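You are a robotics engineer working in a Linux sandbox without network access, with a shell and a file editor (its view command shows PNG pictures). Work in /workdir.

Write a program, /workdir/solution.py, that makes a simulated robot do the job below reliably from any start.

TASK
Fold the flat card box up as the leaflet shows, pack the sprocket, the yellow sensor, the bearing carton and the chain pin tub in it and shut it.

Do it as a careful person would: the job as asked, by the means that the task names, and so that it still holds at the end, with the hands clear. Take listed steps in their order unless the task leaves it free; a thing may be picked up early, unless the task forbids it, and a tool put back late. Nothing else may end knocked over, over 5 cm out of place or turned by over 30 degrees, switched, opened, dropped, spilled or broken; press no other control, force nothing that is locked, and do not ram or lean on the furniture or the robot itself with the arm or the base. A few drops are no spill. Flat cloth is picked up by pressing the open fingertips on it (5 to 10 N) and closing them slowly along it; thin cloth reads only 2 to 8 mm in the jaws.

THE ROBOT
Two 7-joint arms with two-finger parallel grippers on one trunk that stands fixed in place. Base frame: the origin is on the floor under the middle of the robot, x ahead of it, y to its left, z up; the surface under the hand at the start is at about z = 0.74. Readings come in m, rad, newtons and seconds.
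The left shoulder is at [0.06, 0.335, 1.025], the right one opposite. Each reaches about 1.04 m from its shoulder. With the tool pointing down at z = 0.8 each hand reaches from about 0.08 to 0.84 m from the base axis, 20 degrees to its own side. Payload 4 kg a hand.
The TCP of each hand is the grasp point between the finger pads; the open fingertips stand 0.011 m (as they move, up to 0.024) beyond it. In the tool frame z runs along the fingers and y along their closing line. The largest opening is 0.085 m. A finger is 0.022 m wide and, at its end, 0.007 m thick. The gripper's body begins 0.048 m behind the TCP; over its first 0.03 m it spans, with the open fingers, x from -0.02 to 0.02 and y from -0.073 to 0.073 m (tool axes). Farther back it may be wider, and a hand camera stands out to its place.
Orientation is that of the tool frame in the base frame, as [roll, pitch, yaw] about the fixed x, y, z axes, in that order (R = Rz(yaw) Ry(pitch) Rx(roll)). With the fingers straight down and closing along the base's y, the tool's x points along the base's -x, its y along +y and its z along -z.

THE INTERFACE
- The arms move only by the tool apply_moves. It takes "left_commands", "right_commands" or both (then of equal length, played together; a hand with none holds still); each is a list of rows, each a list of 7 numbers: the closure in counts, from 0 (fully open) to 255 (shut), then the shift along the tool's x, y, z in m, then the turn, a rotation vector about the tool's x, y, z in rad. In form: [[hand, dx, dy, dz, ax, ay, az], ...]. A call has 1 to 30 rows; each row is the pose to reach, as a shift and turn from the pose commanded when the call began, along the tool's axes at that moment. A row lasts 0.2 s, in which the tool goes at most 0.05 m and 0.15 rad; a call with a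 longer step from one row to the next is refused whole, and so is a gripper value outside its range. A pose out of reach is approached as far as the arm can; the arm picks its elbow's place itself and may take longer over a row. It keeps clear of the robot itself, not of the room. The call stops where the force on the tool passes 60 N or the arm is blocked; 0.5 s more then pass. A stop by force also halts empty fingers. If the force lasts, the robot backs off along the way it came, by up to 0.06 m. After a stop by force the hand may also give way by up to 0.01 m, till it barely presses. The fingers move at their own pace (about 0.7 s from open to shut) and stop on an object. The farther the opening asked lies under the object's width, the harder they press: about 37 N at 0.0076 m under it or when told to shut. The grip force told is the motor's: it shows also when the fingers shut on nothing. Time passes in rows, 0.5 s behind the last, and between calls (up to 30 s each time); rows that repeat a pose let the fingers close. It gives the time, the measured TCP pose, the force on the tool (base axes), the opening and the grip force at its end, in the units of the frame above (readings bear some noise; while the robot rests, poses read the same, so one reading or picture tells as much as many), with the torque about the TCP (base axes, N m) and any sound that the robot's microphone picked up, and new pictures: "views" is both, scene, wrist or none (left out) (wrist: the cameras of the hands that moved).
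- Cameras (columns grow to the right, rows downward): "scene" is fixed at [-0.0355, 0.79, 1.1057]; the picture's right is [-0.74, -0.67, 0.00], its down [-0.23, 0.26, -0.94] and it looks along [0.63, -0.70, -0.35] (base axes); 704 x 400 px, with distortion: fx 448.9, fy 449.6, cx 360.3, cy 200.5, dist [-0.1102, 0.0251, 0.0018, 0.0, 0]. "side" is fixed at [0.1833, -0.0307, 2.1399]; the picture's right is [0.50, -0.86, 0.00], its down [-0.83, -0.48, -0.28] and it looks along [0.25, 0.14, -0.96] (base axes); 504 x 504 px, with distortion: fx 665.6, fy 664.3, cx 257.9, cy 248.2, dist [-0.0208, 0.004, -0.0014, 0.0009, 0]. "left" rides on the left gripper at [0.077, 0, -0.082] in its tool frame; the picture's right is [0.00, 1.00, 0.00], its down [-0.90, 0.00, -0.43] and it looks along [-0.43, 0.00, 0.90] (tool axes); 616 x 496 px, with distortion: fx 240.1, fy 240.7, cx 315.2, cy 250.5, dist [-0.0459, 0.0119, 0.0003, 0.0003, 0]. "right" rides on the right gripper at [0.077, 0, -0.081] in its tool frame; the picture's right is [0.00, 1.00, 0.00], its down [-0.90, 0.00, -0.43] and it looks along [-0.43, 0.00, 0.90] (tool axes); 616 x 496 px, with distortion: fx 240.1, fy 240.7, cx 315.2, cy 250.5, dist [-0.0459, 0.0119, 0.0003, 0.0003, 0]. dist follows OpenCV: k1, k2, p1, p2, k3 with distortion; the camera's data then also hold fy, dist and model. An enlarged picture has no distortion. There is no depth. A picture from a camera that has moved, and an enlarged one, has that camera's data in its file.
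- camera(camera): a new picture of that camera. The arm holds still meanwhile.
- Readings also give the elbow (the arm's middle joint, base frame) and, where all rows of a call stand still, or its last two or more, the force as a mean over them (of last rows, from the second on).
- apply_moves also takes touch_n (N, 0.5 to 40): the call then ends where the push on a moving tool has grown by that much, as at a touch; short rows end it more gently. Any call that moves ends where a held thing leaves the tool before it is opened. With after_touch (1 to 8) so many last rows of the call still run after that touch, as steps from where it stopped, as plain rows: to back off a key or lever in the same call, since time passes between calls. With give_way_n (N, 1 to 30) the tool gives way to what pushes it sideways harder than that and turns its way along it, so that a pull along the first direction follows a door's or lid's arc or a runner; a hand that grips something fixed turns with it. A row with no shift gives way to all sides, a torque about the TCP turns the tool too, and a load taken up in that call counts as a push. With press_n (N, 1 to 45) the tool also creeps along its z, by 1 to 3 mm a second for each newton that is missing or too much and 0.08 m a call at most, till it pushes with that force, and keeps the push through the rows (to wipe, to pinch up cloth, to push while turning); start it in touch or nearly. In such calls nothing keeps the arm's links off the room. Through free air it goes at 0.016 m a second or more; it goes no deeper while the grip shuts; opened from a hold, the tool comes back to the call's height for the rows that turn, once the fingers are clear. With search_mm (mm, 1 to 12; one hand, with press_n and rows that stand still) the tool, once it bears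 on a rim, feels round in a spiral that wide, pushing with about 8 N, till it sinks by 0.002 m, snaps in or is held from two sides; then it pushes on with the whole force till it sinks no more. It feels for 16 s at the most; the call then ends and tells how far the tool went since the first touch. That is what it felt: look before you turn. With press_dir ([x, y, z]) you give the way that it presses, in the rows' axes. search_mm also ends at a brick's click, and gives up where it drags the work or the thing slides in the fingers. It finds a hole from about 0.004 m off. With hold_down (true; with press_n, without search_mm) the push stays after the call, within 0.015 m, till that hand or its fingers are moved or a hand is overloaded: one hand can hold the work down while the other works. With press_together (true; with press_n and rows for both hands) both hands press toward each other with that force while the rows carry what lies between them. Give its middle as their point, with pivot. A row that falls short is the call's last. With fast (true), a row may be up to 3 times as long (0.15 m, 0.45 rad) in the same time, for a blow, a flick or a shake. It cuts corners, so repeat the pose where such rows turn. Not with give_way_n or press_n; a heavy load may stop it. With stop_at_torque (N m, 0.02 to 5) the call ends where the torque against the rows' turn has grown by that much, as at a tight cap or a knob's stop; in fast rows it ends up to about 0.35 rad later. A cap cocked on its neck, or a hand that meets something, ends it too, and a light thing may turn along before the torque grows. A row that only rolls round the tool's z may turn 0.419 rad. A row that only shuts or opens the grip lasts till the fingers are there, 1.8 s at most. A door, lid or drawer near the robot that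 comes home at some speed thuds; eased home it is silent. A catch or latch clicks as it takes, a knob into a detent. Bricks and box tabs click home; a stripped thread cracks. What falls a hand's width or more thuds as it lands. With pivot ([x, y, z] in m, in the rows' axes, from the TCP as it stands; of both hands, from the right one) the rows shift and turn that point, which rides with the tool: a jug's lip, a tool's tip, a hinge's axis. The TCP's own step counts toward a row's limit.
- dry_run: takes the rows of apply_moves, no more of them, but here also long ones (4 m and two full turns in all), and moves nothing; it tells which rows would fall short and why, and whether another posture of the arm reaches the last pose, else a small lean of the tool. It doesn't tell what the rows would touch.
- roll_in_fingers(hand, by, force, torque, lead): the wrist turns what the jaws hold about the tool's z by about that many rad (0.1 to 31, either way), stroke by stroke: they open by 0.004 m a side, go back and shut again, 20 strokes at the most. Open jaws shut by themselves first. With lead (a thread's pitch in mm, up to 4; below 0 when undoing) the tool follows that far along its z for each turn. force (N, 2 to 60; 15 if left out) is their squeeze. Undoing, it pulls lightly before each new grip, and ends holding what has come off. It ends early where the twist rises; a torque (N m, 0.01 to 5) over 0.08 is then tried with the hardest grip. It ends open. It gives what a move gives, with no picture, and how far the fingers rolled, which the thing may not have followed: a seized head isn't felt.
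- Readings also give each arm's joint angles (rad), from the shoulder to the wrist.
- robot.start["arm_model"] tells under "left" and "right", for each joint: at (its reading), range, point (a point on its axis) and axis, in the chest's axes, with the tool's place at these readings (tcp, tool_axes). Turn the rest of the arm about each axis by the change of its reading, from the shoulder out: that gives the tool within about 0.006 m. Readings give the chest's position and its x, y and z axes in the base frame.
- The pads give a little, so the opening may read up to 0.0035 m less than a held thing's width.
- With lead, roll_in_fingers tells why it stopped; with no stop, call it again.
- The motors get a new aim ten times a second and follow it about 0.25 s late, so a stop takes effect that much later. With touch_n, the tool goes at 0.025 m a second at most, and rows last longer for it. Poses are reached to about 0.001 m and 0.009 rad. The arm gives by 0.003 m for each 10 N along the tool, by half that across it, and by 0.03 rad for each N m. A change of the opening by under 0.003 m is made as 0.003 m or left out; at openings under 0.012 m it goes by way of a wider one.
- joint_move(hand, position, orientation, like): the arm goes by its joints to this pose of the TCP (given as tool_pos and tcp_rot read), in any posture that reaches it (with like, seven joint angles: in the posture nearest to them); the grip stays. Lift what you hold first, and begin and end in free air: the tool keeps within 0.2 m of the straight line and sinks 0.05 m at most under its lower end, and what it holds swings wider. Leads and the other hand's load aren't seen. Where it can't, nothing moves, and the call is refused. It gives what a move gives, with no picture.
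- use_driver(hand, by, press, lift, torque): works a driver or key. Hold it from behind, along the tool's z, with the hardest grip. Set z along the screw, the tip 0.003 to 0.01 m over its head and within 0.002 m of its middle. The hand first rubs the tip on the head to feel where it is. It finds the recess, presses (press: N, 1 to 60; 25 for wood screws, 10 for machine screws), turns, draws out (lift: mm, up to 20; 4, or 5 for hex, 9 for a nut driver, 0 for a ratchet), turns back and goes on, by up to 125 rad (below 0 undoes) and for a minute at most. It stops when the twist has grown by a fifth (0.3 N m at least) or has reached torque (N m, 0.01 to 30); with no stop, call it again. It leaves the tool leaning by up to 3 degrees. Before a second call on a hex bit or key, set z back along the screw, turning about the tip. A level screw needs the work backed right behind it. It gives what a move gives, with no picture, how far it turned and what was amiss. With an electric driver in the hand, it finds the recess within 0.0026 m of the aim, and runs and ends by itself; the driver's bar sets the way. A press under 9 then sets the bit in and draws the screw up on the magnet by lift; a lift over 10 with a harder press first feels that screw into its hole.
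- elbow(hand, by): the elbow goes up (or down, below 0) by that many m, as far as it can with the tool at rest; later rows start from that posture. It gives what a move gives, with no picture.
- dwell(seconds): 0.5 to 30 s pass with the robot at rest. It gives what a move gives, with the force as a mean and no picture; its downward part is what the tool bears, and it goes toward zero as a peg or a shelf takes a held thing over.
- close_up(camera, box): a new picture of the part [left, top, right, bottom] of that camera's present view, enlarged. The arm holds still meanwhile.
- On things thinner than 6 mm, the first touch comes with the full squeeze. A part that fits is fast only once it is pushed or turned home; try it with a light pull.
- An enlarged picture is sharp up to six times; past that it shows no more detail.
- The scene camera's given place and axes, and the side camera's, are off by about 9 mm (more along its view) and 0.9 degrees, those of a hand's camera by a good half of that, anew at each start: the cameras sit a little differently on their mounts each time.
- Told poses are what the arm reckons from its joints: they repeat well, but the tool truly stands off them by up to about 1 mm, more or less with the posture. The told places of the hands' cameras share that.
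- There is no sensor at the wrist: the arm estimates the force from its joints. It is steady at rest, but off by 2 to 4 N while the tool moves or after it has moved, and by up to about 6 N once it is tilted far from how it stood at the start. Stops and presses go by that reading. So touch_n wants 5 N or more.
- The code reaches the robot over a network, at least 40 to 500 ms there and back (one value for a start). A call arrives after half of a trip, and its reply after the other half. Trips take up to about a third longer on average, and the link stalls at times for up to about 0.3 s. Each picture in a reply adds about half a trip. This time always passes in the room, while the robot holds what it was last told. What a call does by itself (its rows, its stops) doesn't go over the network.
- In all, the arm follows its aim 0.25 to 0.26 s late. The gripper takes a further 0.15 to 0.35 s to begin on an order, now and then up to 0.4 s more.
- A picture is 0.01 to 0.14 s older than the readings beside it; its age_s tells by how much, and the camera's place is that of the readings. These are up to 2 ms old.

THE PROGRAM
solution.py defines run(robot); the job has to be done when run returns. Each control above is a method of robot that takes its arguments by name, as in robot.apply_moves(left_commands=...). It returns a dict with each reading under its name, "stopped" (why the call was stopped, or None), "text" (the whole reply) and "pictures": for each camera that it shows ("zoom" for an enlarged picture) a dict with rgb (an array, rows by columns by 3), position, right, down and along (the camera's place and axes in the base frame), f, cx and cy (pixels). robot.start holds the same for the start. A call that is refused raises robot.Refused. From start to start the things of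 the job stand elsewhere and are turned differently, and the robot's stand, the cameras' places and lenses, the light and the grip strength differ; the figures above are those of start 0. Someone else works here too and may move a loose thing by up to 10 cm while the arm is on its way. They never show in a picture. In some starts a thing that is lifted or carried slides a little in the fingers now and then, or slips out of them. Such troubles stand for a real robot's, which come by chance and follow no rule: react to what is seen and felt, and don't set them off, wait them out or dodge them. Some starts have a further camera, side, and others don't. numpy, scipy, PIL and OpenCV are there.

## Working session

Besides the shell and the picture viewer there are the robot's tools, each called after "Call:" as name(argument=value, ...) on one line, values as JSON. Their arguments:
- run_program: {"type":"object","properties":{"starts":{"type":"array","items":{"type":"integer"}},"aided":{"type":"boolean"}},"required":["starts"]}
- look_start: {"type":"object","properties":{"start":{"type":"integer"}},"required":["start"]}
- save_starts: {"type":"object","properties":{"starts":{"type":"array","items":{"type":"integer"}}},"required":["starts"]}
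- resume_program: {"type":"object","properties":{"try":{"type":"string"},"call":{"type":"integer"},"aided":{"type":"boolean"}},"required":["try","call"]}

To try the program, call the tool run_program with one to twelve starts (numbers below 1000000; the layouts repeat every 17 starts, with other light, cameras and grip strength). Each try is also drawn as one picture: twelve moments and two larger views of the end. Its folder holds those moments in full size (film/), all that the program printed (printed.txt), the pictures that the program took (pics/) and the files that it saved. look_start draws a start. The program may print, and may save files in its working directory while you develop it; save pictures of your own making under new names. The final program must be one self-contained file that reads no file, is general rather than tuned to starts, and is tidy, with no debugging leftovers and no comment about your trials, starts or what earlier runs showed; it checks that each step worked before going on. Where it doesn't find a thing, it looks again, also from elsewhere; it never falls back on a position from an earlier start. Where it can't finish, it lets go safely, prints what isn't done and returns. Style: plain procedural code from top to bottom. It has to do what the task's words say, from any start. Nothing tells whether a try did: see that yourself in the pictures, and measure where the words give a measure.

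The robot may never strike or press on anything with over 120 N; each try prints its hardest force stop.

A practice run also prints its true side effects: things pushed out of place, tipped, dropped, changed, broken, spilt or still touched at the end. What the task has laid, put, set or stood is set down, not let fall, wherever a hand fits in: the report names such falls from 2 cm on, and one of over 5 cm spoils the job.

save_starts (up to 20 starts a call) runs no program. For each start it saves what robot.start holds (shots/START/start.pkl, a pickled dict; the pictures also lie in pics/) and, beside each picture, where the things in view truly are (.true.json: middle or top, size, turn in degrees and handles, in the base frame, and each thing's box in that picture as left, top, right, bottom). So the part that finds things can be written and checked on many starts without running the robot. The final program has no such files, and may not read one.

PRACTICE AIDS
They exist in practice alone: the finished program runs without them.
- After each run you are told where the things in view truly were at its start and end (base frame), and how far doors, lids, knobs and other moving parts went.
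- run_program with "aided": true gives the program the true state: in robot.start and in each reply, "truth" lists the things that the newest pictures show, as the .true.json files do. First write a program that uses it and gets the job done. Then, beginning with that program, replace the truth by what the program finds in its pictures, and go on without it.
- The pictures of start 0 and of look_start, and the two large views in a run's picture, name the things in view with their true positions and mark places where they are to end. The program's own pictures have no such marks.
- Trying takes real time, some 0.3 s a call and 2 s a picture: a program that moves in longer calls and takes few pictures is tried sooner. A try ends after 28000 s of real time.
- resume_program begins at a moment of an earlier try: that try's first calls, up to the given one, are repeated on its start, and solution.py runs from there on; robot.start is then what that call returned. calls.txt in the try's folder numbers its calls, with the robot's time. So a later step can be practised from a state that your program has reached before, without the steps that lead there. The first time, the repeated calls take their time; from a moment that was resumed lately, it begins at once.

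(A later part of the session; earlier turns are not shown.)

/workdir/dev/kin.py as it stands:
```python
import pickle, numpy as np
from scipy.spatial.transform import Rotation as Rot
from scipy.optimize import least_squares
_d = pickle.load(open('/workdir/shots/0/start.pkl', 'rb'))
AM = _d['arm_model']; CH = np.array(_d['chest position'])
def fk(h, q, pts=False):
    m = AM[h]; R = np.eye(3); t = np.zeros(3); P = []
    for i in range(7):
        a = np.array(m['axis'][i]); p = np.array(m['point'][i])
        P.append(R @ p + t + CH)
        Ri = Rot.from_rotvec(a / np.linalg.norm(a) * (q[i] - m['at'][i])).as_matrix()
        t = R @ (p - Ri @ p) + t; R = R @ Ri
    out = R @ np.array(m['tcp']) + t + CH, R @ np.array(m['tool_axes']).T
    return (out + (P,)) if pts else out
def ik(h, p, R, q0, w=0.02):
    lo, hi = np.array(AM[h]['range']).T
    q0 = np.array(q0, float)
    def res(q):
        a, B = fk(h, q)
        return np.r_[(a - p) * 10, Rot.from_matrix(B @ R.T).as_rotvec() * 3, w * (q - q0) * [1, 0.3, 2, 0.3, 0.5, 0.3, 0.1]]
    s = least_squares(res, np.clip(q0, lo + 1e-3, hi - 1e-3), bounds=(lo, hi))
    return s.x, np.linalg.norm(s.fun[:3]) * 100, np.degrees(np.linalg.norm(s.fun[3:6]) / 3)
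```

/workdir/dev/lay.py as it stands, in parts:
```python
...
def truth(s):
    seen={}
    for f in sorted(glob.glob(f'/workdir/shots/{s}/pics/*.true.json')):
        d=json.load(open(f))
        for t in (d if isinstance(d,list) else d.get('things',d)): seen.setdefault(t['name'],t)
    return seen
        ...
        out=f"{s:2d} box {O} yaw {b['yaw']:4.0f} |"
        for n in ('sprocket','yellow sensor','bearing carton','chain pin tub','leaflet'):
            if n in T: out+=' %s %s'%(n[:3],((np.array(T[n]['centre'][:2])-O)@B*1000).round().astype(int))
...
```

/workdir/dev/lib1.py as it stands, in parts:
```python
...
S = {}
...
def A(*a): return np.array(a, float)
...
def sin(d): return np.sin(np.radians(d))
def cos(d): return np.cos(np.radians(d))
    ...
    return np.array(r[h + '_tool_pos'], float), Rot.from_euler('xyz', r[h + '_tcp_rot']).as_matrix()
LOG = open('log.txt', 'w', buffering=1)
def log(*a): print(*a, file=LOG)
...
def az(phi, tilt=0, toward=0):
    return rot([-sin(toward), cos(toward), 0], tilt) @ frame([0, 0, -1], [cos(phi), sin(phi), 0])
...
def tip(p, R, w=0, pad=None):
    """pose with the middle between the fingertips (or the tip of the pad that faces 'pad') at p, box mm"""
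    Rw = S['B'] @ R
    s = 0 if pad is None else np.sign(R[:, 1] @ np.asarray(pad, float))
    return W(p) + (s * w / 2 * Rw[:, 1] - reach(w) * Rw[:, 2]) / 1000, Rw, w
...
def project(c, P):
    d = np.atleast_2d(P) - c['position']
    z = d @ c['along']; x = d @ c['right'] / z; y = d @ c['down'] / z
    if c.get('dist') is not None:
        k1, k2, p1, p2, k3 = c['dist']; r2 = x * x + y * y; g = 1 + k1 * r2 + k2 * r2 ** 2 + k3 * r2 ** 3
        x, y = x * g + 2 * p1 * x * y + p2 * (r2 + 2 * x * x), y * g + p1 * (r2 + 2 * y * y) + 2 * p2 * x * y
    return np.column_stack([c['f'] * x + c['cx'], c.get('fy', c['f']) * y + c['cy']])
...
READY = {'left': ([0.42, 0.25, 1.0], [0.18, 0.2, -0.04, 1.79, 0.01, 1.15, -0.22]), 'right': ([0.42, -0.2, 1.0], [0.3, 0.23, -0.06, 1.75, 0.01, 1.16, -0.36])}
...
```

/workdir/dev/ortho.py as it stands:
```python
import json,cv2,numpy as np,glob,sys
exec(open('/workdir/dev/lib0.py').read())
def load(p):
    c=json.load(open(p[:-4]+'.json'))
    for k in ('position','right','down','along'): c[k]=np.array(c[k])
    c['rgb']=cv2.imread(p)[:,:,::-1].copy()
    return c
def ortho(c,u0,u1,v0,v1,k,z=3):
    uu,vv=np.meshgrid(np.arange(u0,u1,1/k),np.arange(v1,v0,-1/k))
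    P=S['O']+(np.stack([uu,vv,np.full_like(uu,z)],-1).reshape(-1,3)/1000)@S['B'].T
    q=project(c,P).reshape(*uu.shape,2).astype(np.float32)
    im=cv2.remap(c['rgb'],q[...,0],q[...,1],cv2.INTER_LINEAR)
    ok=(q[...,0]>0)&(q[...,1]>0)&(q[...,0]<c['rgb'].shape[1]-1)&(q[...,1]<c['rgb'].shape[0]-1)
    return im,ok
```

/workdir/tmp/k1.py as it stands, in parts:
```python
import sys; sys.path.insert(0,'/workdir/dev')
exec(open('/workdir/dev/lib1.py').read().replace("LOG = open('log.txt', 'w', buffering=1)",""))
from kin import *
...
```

View /workdir/tmp/m.png

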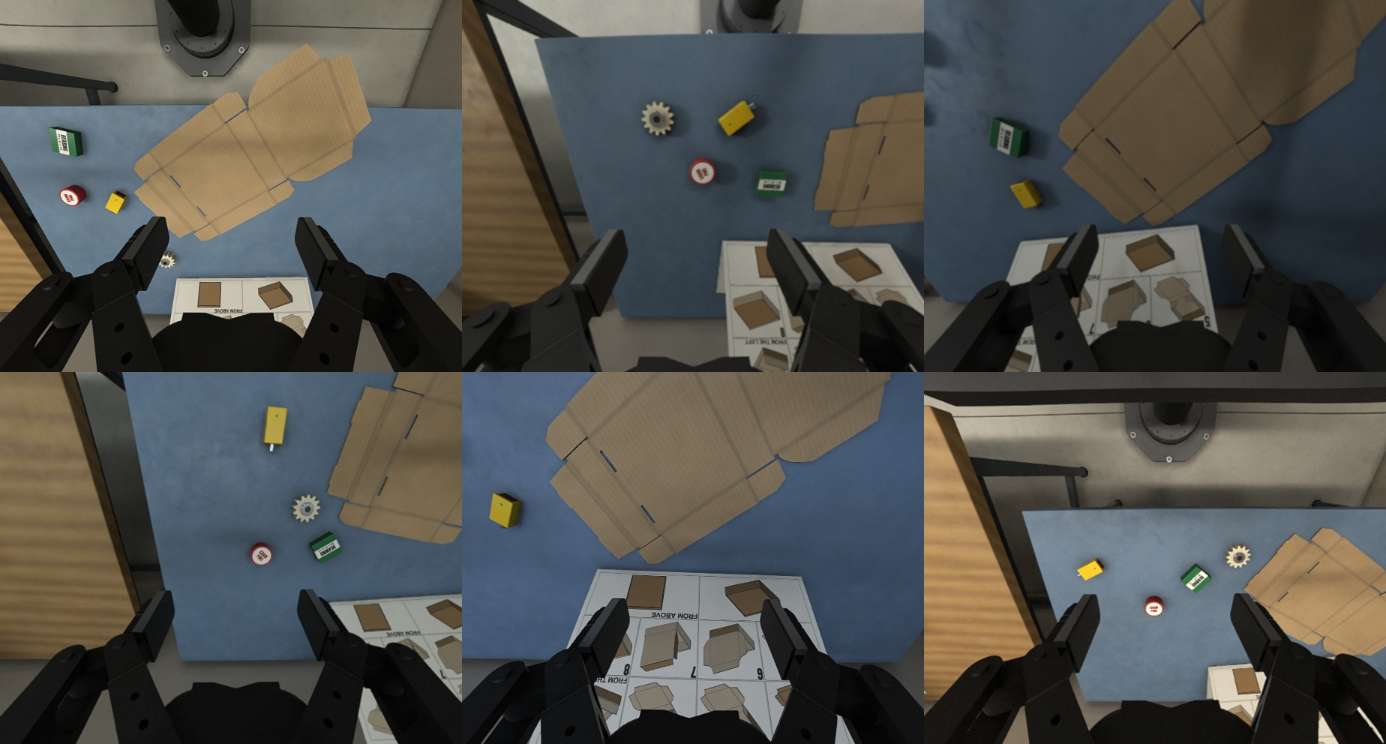

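View /workdir/tmp/ob.png

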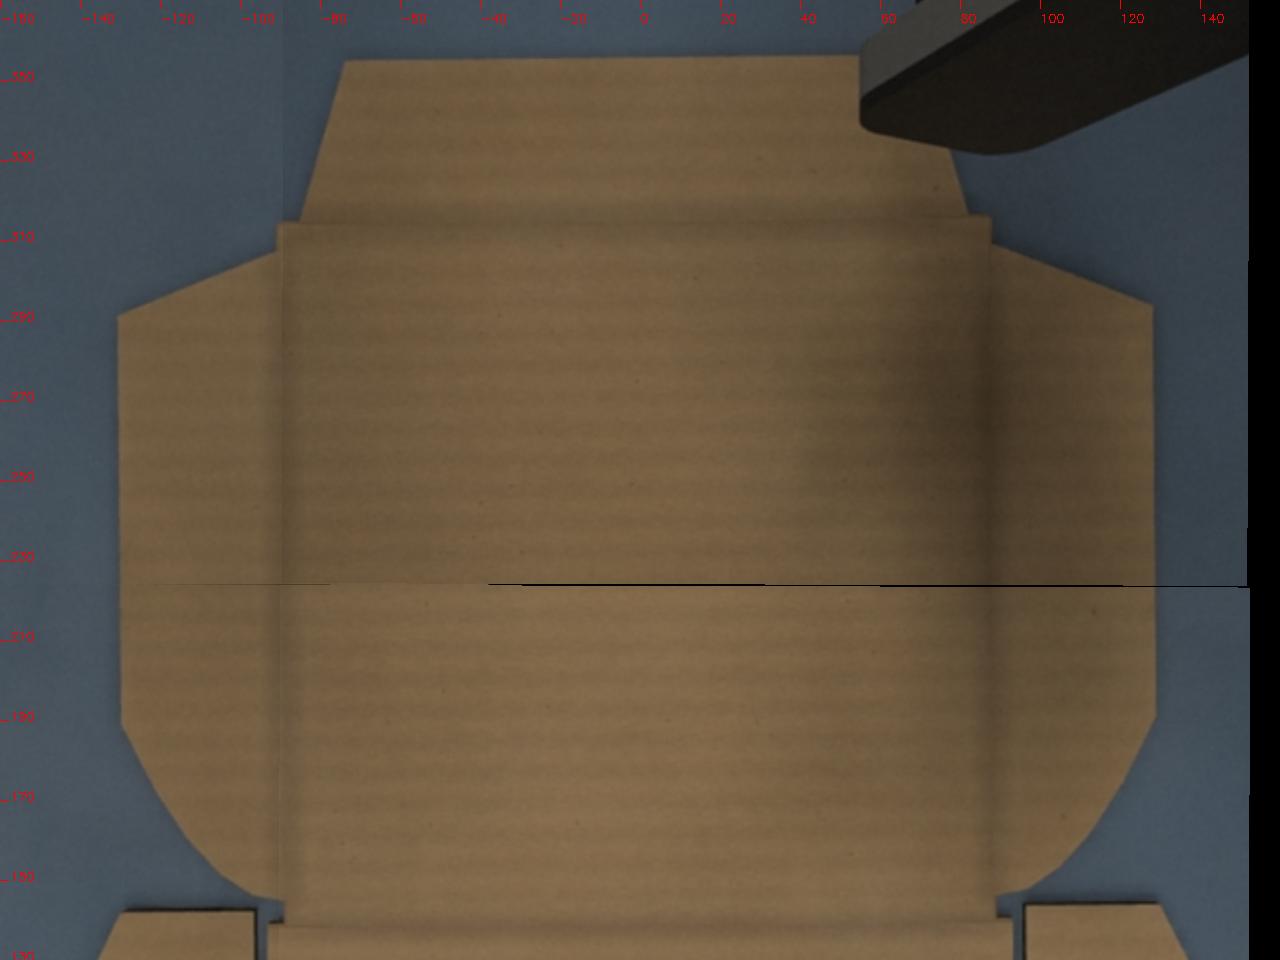

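View /workdir/tmp/of.png

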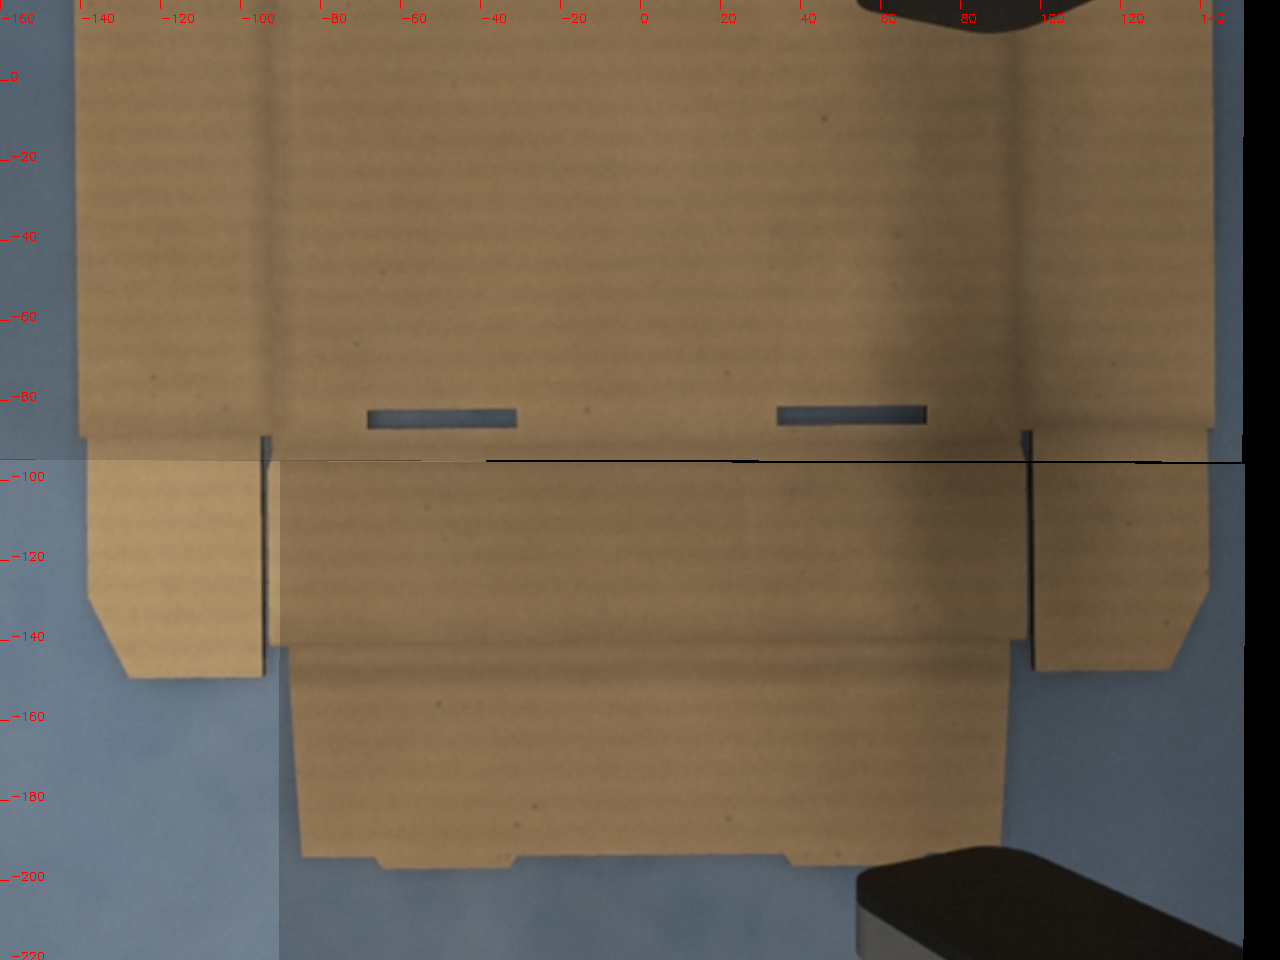

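```bash
cd /workdir && python3 - <<'E'
import sys,numpy as np; sys.path.insert(0,'dev')
from lay import truth
for s in (10,13,2):
    T=truth(s); b=T['flat card box']; O=np.array(b['centre'][:2]); a=np.radians(b['yaw']); B=np.array([[np.cos(a),-np.sin(a)],[np.sin(a),np.cos(a)]])
    for n,t in sorted(T.items()):
        if 'pivot' in t: print(s,n[14:],((np.array(t['pivot'][:2])-O)@B*1000).round(1),t['pivot'][2],((np.array(t['centre'][:2])-O)@B*1000).round(1),{k:v for k,v in t.items() if k in('size','axis')})
E
```

```text
10 back wall [-0.2 92. ] 0.741 [-1.000e-01  1.161e+02] {'axis': [1.0, -0.04, 0.0]}
10 front wall [ -0.8 -91.1] 0.741 [  -0.9 -116.1] {'axis': [-1.0, 0.04, 0.0]}
10 left back ear [-116.2   89. ] 0.741 [-115.1  116.1] {'axis': [1.0, -0.04, 0.0]}
10 left side [-92.1   0.8] 0.741 [-116.1    0.9] {'axis': [0.04, 1.0, 0.0]}
10 lid [1.000e-01 1.401e+02] 0.741 [  1.1 226.2] {'axis': [1.0, -0.04, 0.0]}
10 right back ear [116.   87.1] 0.741 [116.1 114.1] {'axis': [1.0, -0.04, 0.0]}
10 right front ear [115.2 -89. ] 0.741 [ 114.2 -118.1] {'axis': [-1.0, 0.04, 0.0]}
10 right lid wing [ 88.2 226.2] 0.741 [107.1 228.9] {'axis': [-0.04, -1.0, 0.0]}
10 right side [91.1 -0.8] 0.741 [115.1  -1. ] {'axis': [-0.04, -1.0, 0.0]}
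10 wall top [  -1.1 -139.1] 0.741 [  -1.  -143.1] {'axis': [-1.0, 0.04, 0.0]}
13 back wall [-1.4 92.1] 0.741 [ -1.1 116.2] {'axis': [1.0, -0.06, 0.0]}
13 front wall [  0.4 -91.2] 0.741 [   0.  -115.3] {'axis': [-1.0, 0.06, 0.0]}
13 inner wall [   0.2 -146.3] 0.741 [   0.8 -169.4] {'axis': [-1.0, 0.06, 0.0]}
13 left back ear [-117.4   88. ] 0.741 [-116.3  115.2] {'axis': [1.0, -0.06, 0.0]}
13 left front ear [-116.1  -88.3] 0.741 [-115.  -118.3] {'axis': [-1.0, 0.06, 0.0]}
13 left side [-92.2  -0.4] 0.741 [-1.163e+02 -1.000e-01] {'axis': [0.06, 1.0, 0.0]}
13 right back ear [115.1  89.2] 0.741 [114.2 116.2] {'axis': [1.0, -0.06, 0.0]}
13 right front ear [116.4 -87.1] 0.741 [ 115.4 -116.2] {'axis': [-1.0, 0.06, 0.0]}
13 right side [91.1  1.4] 0.741 [115.2   1. ] {'axis': [-0.06, -1.0, 0.0]}
13 wall top [   0.7 -139.3] 0.741 [  -0.  -143.3] {'axis': [-1.0, 0.06, 0.0]}
2 back wall [-0.6 91.3] 0.741 [ -1.  115.3] {'axis': [1.0, 0.07, 0.0]}
2 front wall [ -0.4 -92.2] 0.741 [-1.000e-01 -1.163e+02] {'axis': [-1.0, -0.07, 0.0]}
2 inner wall [  -0.2 -146.3] 0.741 [ 1.000e-01 -1.704e+02] {'axis': [-1.0, -0.07, 0.0]}
2 left back ear [-117.2   87.4] 0.741 [-116.3  114.4] {'axis': [1.0, 0.07, 0.0]}
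2 left front ear [-116.5  -89.1] 0.741 [-115.5 -118.2] {'axis': [-1.0, -0.07, 0.0]}
2 left side [-92.3  -0.6] 0.741 [-116.3   -0.9] {'axis': [-0.07, 1.0, 0.0]}
2 right back ear [115.4  88.2] 0.741 [114.3 115.3] {'axis': [1.0, 0.07, 0.0]}
2 right front ear [116.1 -88.3] 0.741 [ 115.1 -117.3] {'axis': [-1.0, -0.07, 0.0]}
2 right side [91.2 -0.4] 0.741 [115.3  -0. ] {'axis': [0.07, -1.0, 0.0]}
2 wall top [   0.3 -139.4] 0.741 [   0.  -143.3] {'axis': [-1.0, -0.07, 0.0]}
```

```bash
cd /workdir && for r in 021 022 023; do echo "== $r"; sed -n '/^def run/,$p' runs/${r}_start4/solution.py; done; for r in 019 020 021 023; do echo "== $r"; cat runs/${r}_start4/log.txt | sed 's/\[ */[/g; s/  */ /g; s/\. / /g; s/\.\]/]/g' | cut -c1-170 | tail -n 17; done
```

```text
== 021
def run(robot):
    begin(robot, 87); roll()
== 022
def run(robot):
    begin(robot, 95); refit(); h = 'right'; S['w'][h] = 0
    wait(2); ts(h); log(S['r']['right_grip_force'])
    peek('scene', (-50, -80, 10), 0.06)
    peek('side', (-50, -80, 10), 0.1)
    c = shot('right'); u = project(c, W([50, -75, 3]))[0]; log(u)
    zoom('right', [u[0] - 70, u[1] - 56, u[0] + 70, u[1] + 56])
    m = lambda y, z, t=0: tip([0, y - 91.5, z], az(0, t, -90), 0)
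    p, R = S['cmd'][h]
    for t in (4, 8, 12):
        move(h, [m(8, 17, t)] * 4, views='scene'); ts(h, 'tilt %d' % t); log(S['r']['right_grip_force'])
    for t in (6, 0):
        move(h, [m(4, 17, t)] * 4, views='scene'); ts(h, 'tilt %d' % t); log(S['r']['right_grip_force'])
    peek('scene', (-50, -80, 10), 0.06)
== 023
def run(robot):
    begin(robot, 108); refit(); h = 'right'; S['w'][h] = 0
    m = lambda y, z, t=0, w=0: tip([0, y - 91.5, z], az(0, t, -90), w)
    for z in (14, 11, 8):
        move(h, [m(3.5, z)] * 2, views='scene'); ts(h, 'down %d' % z); log(S['r']['right_grip_force'], S['r'].get('sound'), list(S['r'].keys())[-6:])
    peek('scene', (-50, -80, 10), 0.06)
    move(h, [m(3.5, 10, 0, 30)] * 4, views='scene'); ts(h, 'open')
    move(h, [m(3.5, 90, 0, 30)], views='scene'); ts(h, 'up')
    peek('scene', (-50, -80, 10), 0.06)
    peek('scene')
== 019
#69 hold l t=174 tip[-0 55 3] err[0 0 0] F[-7 3 38] w0.0 
#72 edge r t=178 tip[-0 -170 3] err[0 -4 0] F[0 -7 3] w43.1 |[-0 0 1] y-9 t0
#73 lifted r t=183 tip[-0 -147 44] err[0 0 0] F[-2 -9 6] w44.0 IW=15.1 WT=41.0 |[1 1 1] y-9 t0
#77 let go r t=188 tip[-1 -182 42] err[0 0 0] F[1 0 -1] w50.8 IW=3.1 WT=19.3 |[1 1 1] y-9 t0
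#80 front r t=191 tip[2 -133 45] err[2 -2 0] F[0 -5 1] w43.1 FW=7.9 IW=14.2 WT=51.2 |[0 1 1] y-9 t0
#81 front r t=193 tip[2 -87 55] err[2 -1 0] F[0 -5 0] w42.9 FW=25.4 IW=13.0 WT=94.6 |[0 1 1] y-9 t0
#82 front r t=194 tip[2 -76 46] err[2 -3 4] F[-2 -8 8] w44.0 FW=26.3 IW=11.0 LFE=95.5 LS=87.0 RFE=95.5 RS=86.9 WT=113.8 |[0 1 1] y-9 t0
#85 front rest r t=202 tip[1 -165 52] err[1 0 0] F[0 3 -1] w42.0 FW=8.4 IW=3.8 LFE=87.1 RFE=87.0 RS=84.8 WT=66.1 |[0 1 1] y-9 t0
#89 roll r t=206 tip[1 -103 76] err[1 0 -1] F[0 -1 0] w42.0 IW=1.2 WT=55.3 |[0 1 1] y-9 t0
#90 roll r t=208 tip[1 -81 51] err[1 -1 -1] F[-1 -1 0] w42.0 |[0 1 1] y-9 t0
#92 roll r t=210 tip[1 -78 29] err[1 0 -1] F[1 -1 2] w42.0 |[0 -0 1] y-9 t0
#94 roll r t=211 tip[2 -77 23] err[2 0 0] F[0 -1 0] w35.2 |[0 -0 1] y-9 t0
#95 roll r t=213 tip[1 -82 19] err[1 0 -1] F[0 0 0] w25.3 |[0 -0 1] y-9 t0
#96 roll r t=215 tip[0 -88 13] err[0 0 -1] F[0 0 0] w14.1 |[0 -0 1] y-9 t0
#97 shut r t=218 tip[0 -88 13] err[0 0 -1] F[1 0 0] w0.0 |[0 -0 1] y-9 t0
#99 open r t=220 tip[1 -88 13] err[1 0 -1] F[1 1 0] w29.9 |[0 -0 1] y-9 t0
#100 up r t=221 tip[1 -88 89] err[1 0 -1] F[0 -1 0] w29.9 |[0 -0 1] y-9 t0
== 020
#80 front r t=191 tip[1 -146 30] err[1 -3 1] F[-2 -7 3] w43.6 IW=14.4 LBE=86.3 LFE=87.0 LS=84.7 RBE=86.3 RFE=87.0 RS=84.8 WT=46.3 |[0 1 1] y-9 t0
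#81 pinch r t=194 tip[1 -142 27] err[1 1 0] F[0 0 2] w3.3 FW=3.5 IW=16.2 WT=69.0 |[0 1 1] y-9 t0
#82 carry r t=196 tip[1 -126 55] err[1 -1 0] F[1 -1 -6] w3.3 FW=39.8 IW=9.4 WT=49.2 |[0 -0 1] y-9 t0
#83 carry r t=198 tip[1 -88 71] err[1 -1 1] F[0 -5 -1] w3.3 FW=84.4 LFE=88.8 RFE=88.8 WT=25.8 |[0 -0 1] y-9 t0
#87 front rest r t=209 tip[0 -202 115] err[0 0 0] F[1 0 1] w42.0 FW=47.5 IW=4.7 LFE=87.1 WT=35.3 |[0 -0 1] y-9 t0
#91 roll r t=213 tip[-0 -104 76] err[0 0 -1] F[1 -2 2] w42.0 FW=78.2 IW=5.8 LFE=87.8 RFE=87.8 WT=42.3 |[0 -0 1] y-9 t0
#92 roll r t=215 tip[0 -78 48] err[0 1 1] F[0 -1 4] w42.5 FW=87.4 IW=14.3 LFE=93.9 LS=86.2 RFE=93.9 RS=86.2 WT=75.3 |[0 -0 1] y-9 t0
#94 roll r t=217 tip[-0 -77 32] err[0 1 2] F[-1 0 7] w42.5 FW=90.6 IW=16.9 LS=90.1 RS=90.1 WT=94.6 |[0 -0 1] y-9 t0
 #96 STOPPED stopped in row 4 (right hand): the held thing left the tool; the commanded pose is now the measured 
#97 roll r t=221 tip[0 -75 26] err[0 2 2] F[-2 2 4] w35.2 IW=26.7 LFE=91.5 WT=98.2 |[0 -0 1] y-9 t0
#98 roll r t=222 tip[0 -80 22] err[0 2 2] F[0 3 4] w26.4 IW=46.4 LFE=90.3 |[0 -0 1] y-9 t0
#99 roll r t=224 tip[0 -83 19] err[0 4 5] F[0 6 6] w20.5 FW=88.7 IW=62.0 LFE=89.6 WT=96.9 |[0 -0 1] y-9 t0
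#100 shut r t=226 tip[0 -83 19] err[0 4 5] F[0 5 8] w20.5 IW=62.6 |[0 -0 1] y-9 t0
#102 open r t=228 tip[0 -86 16] err[0 1 2] F[0 3 4] w31.2 IW=60.3 |[0 -0 1] y-9 t0
#103 up r t=229 tip[-0 -89 88] err[0 -1 -2] F[1 0 0] w30.4 FW=51.9 IW=33.0 LFE=87.1 LS=87.6 RFE=87.0 RS=84.9 WT=56.6 |[0 -0 1] y-9 t0
== 021
#90 roll r t=214 tip[0 -74 45] err[0 2 1] F[-1 0 5] w52.4 FW=90.1 IW=14.6 LBE=86.3 LFE=97.1 LS=86.7 RBE=86.3 RFE=97.2 RS=86.7 WT=75.6 |[0 -0 1] y-9 t0
#91 roll r t=216 tip[-0 -71 26] err[0 1 1] F[1 -1 4] w44.9 IW=22.1 LFE=93.6 LS=90.2 RFE=93.6 RS=90.2 WT=95.3 |[0 -0 1] y-9 t0
#92 roll r t=218 tip[-1 -73 21] err[0 1 2] F[0 3 4] w38.5 IW=31.6 LFE=92.2 RFE=92.2 WT=98.0 |[0 -0 1] y-9 t0
#93 roll r t=220 tip[-1 -78 16] err[-1 1 1] F[0 1 5] w29.9 IW=47.7 LFE=91.2 RFE=91.2 |[0 -0 1] y-9 t0
#94 roll r t=221 tip[-1 -82 16] err[-1 1 0] F[0 4 0] w22.4 FW=89.5 IW=60.5 LFE=89.6 RFE=89.6 WT=97.2 |[0 -0 1] y-9 t0
6.8
#95 shut r t=223 tip[-1 -83 16] err[-1 4 -1] F[0 9 1] w21.1 FW=88.7 IW=66.6 WT=93.6 |[0 -0 1] y-9 t0
18.2
#98 open r t=225 tip[-1 -84 15] err[-1 3 -2] F[1 7 1] w20.9 IW=67.5 WT=93.0 |[0 -1 1] y-9 t0
#99 open r t=227 tip[-0 -78 16] err[0 0 0] F[2 -2 1] w31.2 IW=55.9 LS=89.2 RFE=90.2 RS=89.2 WT=90.7 |[0 -1 1] y-9 t0
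#100 up r t=228 tip[-0 -78 90] err[0 0 0] F[1 0 0] w29.9 FW=51.7 IW=36.1 LFE=87.1 LS=87.6 RFE=87.0 RS=84.8 WT=55.6 |[1 -0 1] y-9 t0
== 023
#110 down 14 r t=237 tip[-1 -88 18] err[-1 0 4] F[-3 3 8] w9.7 FW=90.0 IW=109.3 LBE=86.3 LS=90.2 RBE=86.3 RFE=89.6 RS=89.9 WT=70.8 |[0 -0 1] y-9 t0
19.8 None ['right_elbow', "right joints allow a turn about the tool's z of", 'chest position', 'chest axes', 'truth', 'pictures']
#111 down 11 r t=238 tip[-1 -88 18] err[-1 0 7] F[-5 1 13] w9.7 IW=108.7 WT=71.5 |[0 -0 1] y-9 t0
20.0 None ['right_elbow', "right joints allow a turn about the tool's z of", 'chest position', 'chest axes', 'truth', 'pictures']
#112 down 8 r t=239 tip[-1 -88 18] err[-1 0 10] F[-6 0 19] w9.7 IW=107.2 WT=73.0 |[0 -0 1] y-9 t0
19.8 None ['right_elbow', "right joints allow a turn about the tool's z of", 'chest position', 'chest axes', 'truth', 'pictures']
#115 open r t=241 tip[1 -92 9] err[1 -3 -1] F[0 -1 0] w30.4 IW=100.9 LFE=89.6 WT=78.1 |[0 -0 1] y-9 t0
#116 up r t=242 tip[1 -91 90] err[1 -3 0] F[0 1 -1] w30.4 |[0 -0 1] y-9 t0
```

```bash
cd /workdir && cat > tmp/k2.py <<'E'
import sys; sys.path.insert(0,'/workdir/dev')
exec(open('/workdir/dev/lib1.py').read().replace("LOG = open('log.txt', 'w', buffering=1)",""))
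from kin import *
q=np.array(READY['left'][1]); p,R,P=fk('left',q,True); print(p,R[:,2]); print(np.array(P))
for q4 in (0.035,0.5,2.4,2.53):
    q[3]=q4; p,R,P=fk('left',q,True); print(q4,np.linalg.norm(P[5]-P[1]),np.linalg.norm(P[5]-p))
S['B']=np.eye(3)
for y0 in (0.05,0.12):
  for x0 in (0.40,0.42,0.44,0.46,0.48):
    S['O']=A(x0,y0,0.74); out=[]
    for w,t in ((42,8),(56,5),(85,3)):
        p,R,_=tip([-139,235,2],az(90,t,180),w,[1,0,0]); q,e,r=ik('left',p,R,READY['left'][1]); out.append((round(e,1),round(r,1),q[3].round(2)))
    print(x0,y0,out)
E
python3 tmp/k2.py
```

```text
[0.422  0.2508 1.    ] [ 0.002   0.0009 -1.    ]
[[0.0599 0.3301 0.8965]
 [0.0608 0.3354 1.0249]
 [0.1031 0.3342 1.2311]
 [0.1429 0.3205 1.4373]
 [0.3272 0.2722 1.3525]
 [0.4215 0.2506 1.3095]
 [0.4218 0.2507 1.1421]]
0.035 0.7350319693410403 0.3095003087742845
0.5 0.7127358731869435 0.3095003087742846
2.4 0.2841498624544469 0.3095003087742845
2.53 0.2433850188492303 0.3095003087742845
0.4 0.05 [(np.float64(25.0), np.float64(5.1), np.float64(2.53)), (np.float64(14.1), np.float64(2.9), np.float64(2.53)), (np.float64(3.8), np.float64(0.8), np.float64(2.53))]
0.42 0.05 [(np.float64(16.5), np.float64(3.5), np.float64(2.53)), (np.float64(5.8), np.float64(1.2), np.float64(2.53)), (np.float64(0.0), np.float64(0.0), np.float64(2.5))]
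0.44 0.05 [(np.float64(8.7), np.float64(1.7), np.float64(2.53)), (np.float64(0.0), np.float64(0.0), np.float64(2.51)), (np.float64(0.0), np.float64(0.0), np.float64(2.43))]
0.46 0.05 [(np.float64(0.0), np.float64(0.0), np.float64(2.53)), (np.float64(0.0), np.float64(0.0), np.float64(2.45)), (np.float64(0.0), np.float64(0.0), np.float64(2.37))]
0.48 0.05 [(np.float64(0.0), np.float64(0.0), np.float64(2.47)), (np.float64(0.0), np.float64(0.0), np.float64(2.39)), (np.float64(0.0), np.float64(0.0), np.float64(2.31))]
0.4 0.12 [(np.float64(24.9), np.float64(4.9), np.float64(2.53)), (np.float64(13.6), np.float64(2.7), np.float64(2.53)), (np.float64(3.6), np.float64(0.8), np.float64(2.53))]
0.42 0.12 [(np.float64(15.5), np.float64(3.2), np.float64(2.53)), (np.float64(5.0), np.float64(1.1), np.float64(2.53)), (np.float64(0.0), np.float64(0.0), np.float64(2.51))]
0.44 0.12 [(np.float64(9.8), np.float64(2.0), np.float64(2.53)), (np.float64(0.0), np.float64(0.0), np.float64(2.52)), (np.float64(0.0), np.float64(0.0), np.float64(2.44))]
0.46 0.12 [(np.float64(0.4), np.float64(0.1), np.float64(2.53)), (np.float64(0.0), np.float64(0.0), np.float64(2.46)), (np.float64(0.0), np.float64(0.0), np.float64(2.38))]
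0.48 0.12 [(np.float64(0.0), np.float64(0.0), np.float64(2.47)), (np.float64(0.0), np.float64(0.0), np.float64(2.4)), (np.float64(0.0), np.float64(0.0), np.float64(2.32))]
```

Call:
save_starts(starts=[17,18,19,20,21,22,23,24,25,26,27,28,29,30,31,32,33,34,35,36])

```text
shots/17: start.pkl, pics/000_scene.true.json, pics/000_right.true.json, pics/000_left.true.json, pics/000_side.true.json
shots/18: start.pkl, pics/000_scene.true.json, pics/000_right.true.json, pics/000_left.true.json, pics/000_side.true.json
shots/19: start.pkl, pics/000_scene.true.json, pics/000_right.true.json, pics/000_left.true.json, pics/000_side.true.json
shots/20: start.pkl, pics/000_scene.true.json, pics/000_right.true.json, pics/000_left.true.json, pics/000_side.true.json
shots/21: start.pkl, pics/000_scene.true.json, pics/000_right.true.json, pics/000_left.true.json, pics/000_side.true.json
shots/22: start.pkl, pics/000_scene.true.json, pics/000_right.true.json, pics/000_left.true.json, pics/000_side.true.json
shots/23: start.pkl, pics/000_scene.true.json, pics/000_right.true.json, pics/000_left.true.json, pics/000_side.true.json
shots/24: start.pkl, pics/000_scene.true.json, pics/000_right.true.json, pics/000_left.true.json, pics/000_side.true.json
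shots/25: start.pkl, pics/000_scene.true.json, pics/000_right.true.json, pics/000_left.true.json, pics/000_side.true.json
shots/26: start.pkl, pics/000_scene.true.json, pics/000_right.true.json, pics/000_left.true.json, pics/000_side.true.json
shots/27: start.pkl, pics/000_scene.true.json, pics/000_right.true.json, pics/000_left.true.json, pics/000_side.true.json
shots/28: start.pkl, pics/000_scene.true.json, pics/000_right.true.json, pics/000_left.true.json, pics/000_side.true.json
shots/29: start.pkl, pics/000_scene.true.json, pics/000_right.true.json, pics/000_left.true.json, pics/000_side.true.json
shots/30: start.pkl, pics/000_scene.true.json, pics/000_right.true.json, pics/000_left.true.json, pics/000_side.true.json
shots/31: start.pkl, pics/000_scene.true.json, pics/000_right.true.json, pics/000_left.true.json, pics/000_side.true.json
shots/32: start.pkl, pics/000_scene.true.json, pics/000_right.true.json, pics/000_left.true.json, pics/000_side.true.json
shots/33: start.pkl, pics/000_scene.true.json, pics/000_right.true.json, pics/000_left.true.json, pics/000_side.true.json
shots/34: start.pkl, pics/000_scene.true.json, pics/000_right.true.json, pics/000_left.true.json, pics/000_side.true.json
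shots/35: start.pkl, pics/000_scene.true.json, pics/000_right.true.json, pics/000_left.true.json, pics/000_side.true.json
shots/36: start.pkl, pics/000_scene.true.json, pics/000_right.true.json, pics/000_left.true.json, pics/000_side.true.json
```

Call:
save_starts(starts=[37,38,39,40,41,42,43,44,45,46,47,48,49,50,51,52,53,54,55,56])

```text
shots/37: start.pkl, pics/000_scene.true.json, pics/000_right.true.json, pics/000_left.true.json, pics/000_side.true.json
shots/38: start.pkl, pics/000_scene.true.json, pics/000_right.true.json, pics/000_left.true.json, pics/000_side.true.json
shots/39: start.pkl, pics/000_scene.true.json, pics/000_right.true.json, pics/000_left.true.json, pics/000_side.true.json
shots/40: start.pkl, pics/000_scene.true.json, pics/000_right.true.json, pics/000_left.true.json, pics/000_side.true.json
shots/41: start.pkl, pics/000_scene.true.json, pics/000_right.true.json, pics/000_left.true.json, pics/000_side.true.json
shots/42: start.pkl, pics/000_scene.true.json, pics/000_right.true.json, pics/000_left.true.json, pics/000_side.true.json
shots/43: start.pkl, pics/000_scene.true.json, pics/000_right.true.json, pics/000_left.true.json, pics/000_side.true.json
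shots/44: start.pkl, pics/000_scene.true.json, pics/000_right.true.json, pics/000_left.true.json, pics/000_side.true.json
shots/45: start.pkl, pics/000_scene.true.json, pics/000_right.true.json, pics/000_left.true.json, pics/000_side.true.json
shots/46: start.pkl, pics/000_scene.true.json, pics/000_right.true.json, pics/000_left.true.json, pics/000_side.true.json
shots/47: start.pkl, pics/000_scene.true.json, pics/000_right.true.json, pics/000_left.true.json, pics/000_side.true.json
shots/48: start.pkl, pics/000_scene.true.json, pics/000_right.true.json, pics/000_left.true.json, pics/000_side.true.json
shots/49: start.pkl, pics/000_scene.true.json, pics/000_right.true.json, pics/000_left.true.json, pics/000_side.true.json
shots/50: start.pkl, pics/000_scene.true.json, pics/000_right.true.json, pics/000_left.true.json, pics/000_side.true.json
shots/51: start.pkl, pics/000_scene.true.json, pics/000_right.true.json, pics/000_left.true.json, pics/000_side.true.json
shots/52: start.pkl, pics/000_scene.true.json, pics/000_right.true.json, pics/000_left.true.json, pics/000_side.true.json
shots/53: start.pkl, pics/000_scene.true.json, pics/000_right.true.json, pics/000_left.true.json, pics/000_side.true.json
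shots/54: start.pkl, pics/000_scene.true.json, pics/000_right.true.json, pics/000_left.true.json, pics/000_side.true.json
shots/55: start.pkl, pics/000_scene.true.json, pics/000_right.true.json, pics/000_left.true.json, pics/000_side.true.json
shots/56: start.pkl, pics/000_scene.true.json, pics/000_right.true.json, pics/000_left.true.json, pics/000_side.true.json
```

```bash
cd /workdir && cat > tmp/col.py <<'E'
import sys,pickle,numpy as np,cv2,collections; sys.path.insert(0,'dev')
from lay import truth
exec(open('/workdir/dev/lib1.py').read().replace("LOG = open('log.txt', 'w', buffering=1)",""))
st=collections.defaultdict(list); tiles=[]
for s in range(57):
    d=pickle.load(open(f'shots/{s}/start.pkl','rb')); T=truth(s)
    for h in ('left','right'):
        c=d['pictures'][h]; im=c['rgb'].astype(float)
        def patch(P,r):
            u=project(c,np.array(P))[0].round().astype(int)
            if not(r<u[0]<616-r and r<u[1]<280): return None
            return im[u[1]-r:u[1]+r+1,u[0]-r:u[0]+r+1]
        R,G,B=im.transpose(2,0,1); tone=(R-B)/(R+B+10)
        m=tone[:280]<-0.1
        if m.mean()>0.1: st['table'].append(np.median(im[:280][m],0))
        p=patch(T['flat card box']['centre'],10)
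        if p is not None: st['card'].append(np.median(p.reshape(-1,3),0))
        st['finger'].append(np.median(im[440:470,60:120].reshape(-1,3),0))
        row=[]
        for n in ('sprocket','yellow sensor','bearing carton','chain pin tub'):
            p=patch(T[n]['centre'],24) if n in T else None
            if p is not None: tiles.append((n,cv2.resize(p.astype(np.uint8),(74,74),interpolation=cv2.INTER_CUBIC)))
for n,v in st.items():
    v=np.array(v); R,G,B=v.T
    print(n,len(v),'bright',np.percentile(v.mean(1),[0,10,50,90,100]).round(),'tone',np.percentile((R-B)/(R+B+10),[0,10,50,90,100]).round(2),'green',np.percentile((2*G-R-B)/(R+B+10),[0,10,50,90,100]).round(2))
tiles=[t for n,t in sorted(tiles,key=lambda x:x[0])]
while len(tiles)%18: tiles.append(np.zeros_like(tiles[0]))
cv2.imwrite('tmp/m.png',np.vstack([np.hstack(tiles[i:i+18]) for i in range(0,len(tiles),18)])[:,:,::-1])
E
python3 tmp/col.py
```

```text
table 106 bright [ 68.  79.  98. 117. 134.] tone [-0.3  -0.19 -0.14 -0.12 -0.11] green [-0.04 -0.02  0.    0.02  0.04]
card 90 bright [ 73.  89. 104. 123. 148.] tone [0.09 0.2  0.25 0.28 0.31] green [-0.01  0.02  0.04  0.06  0.08]
finger 114 bright [ 6.  9. 13. 21. 36.] tone [-0.15  0.    0.06  0.12  0.17] green [-0.03  0.    0.02  0.06  0.1 ]
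```

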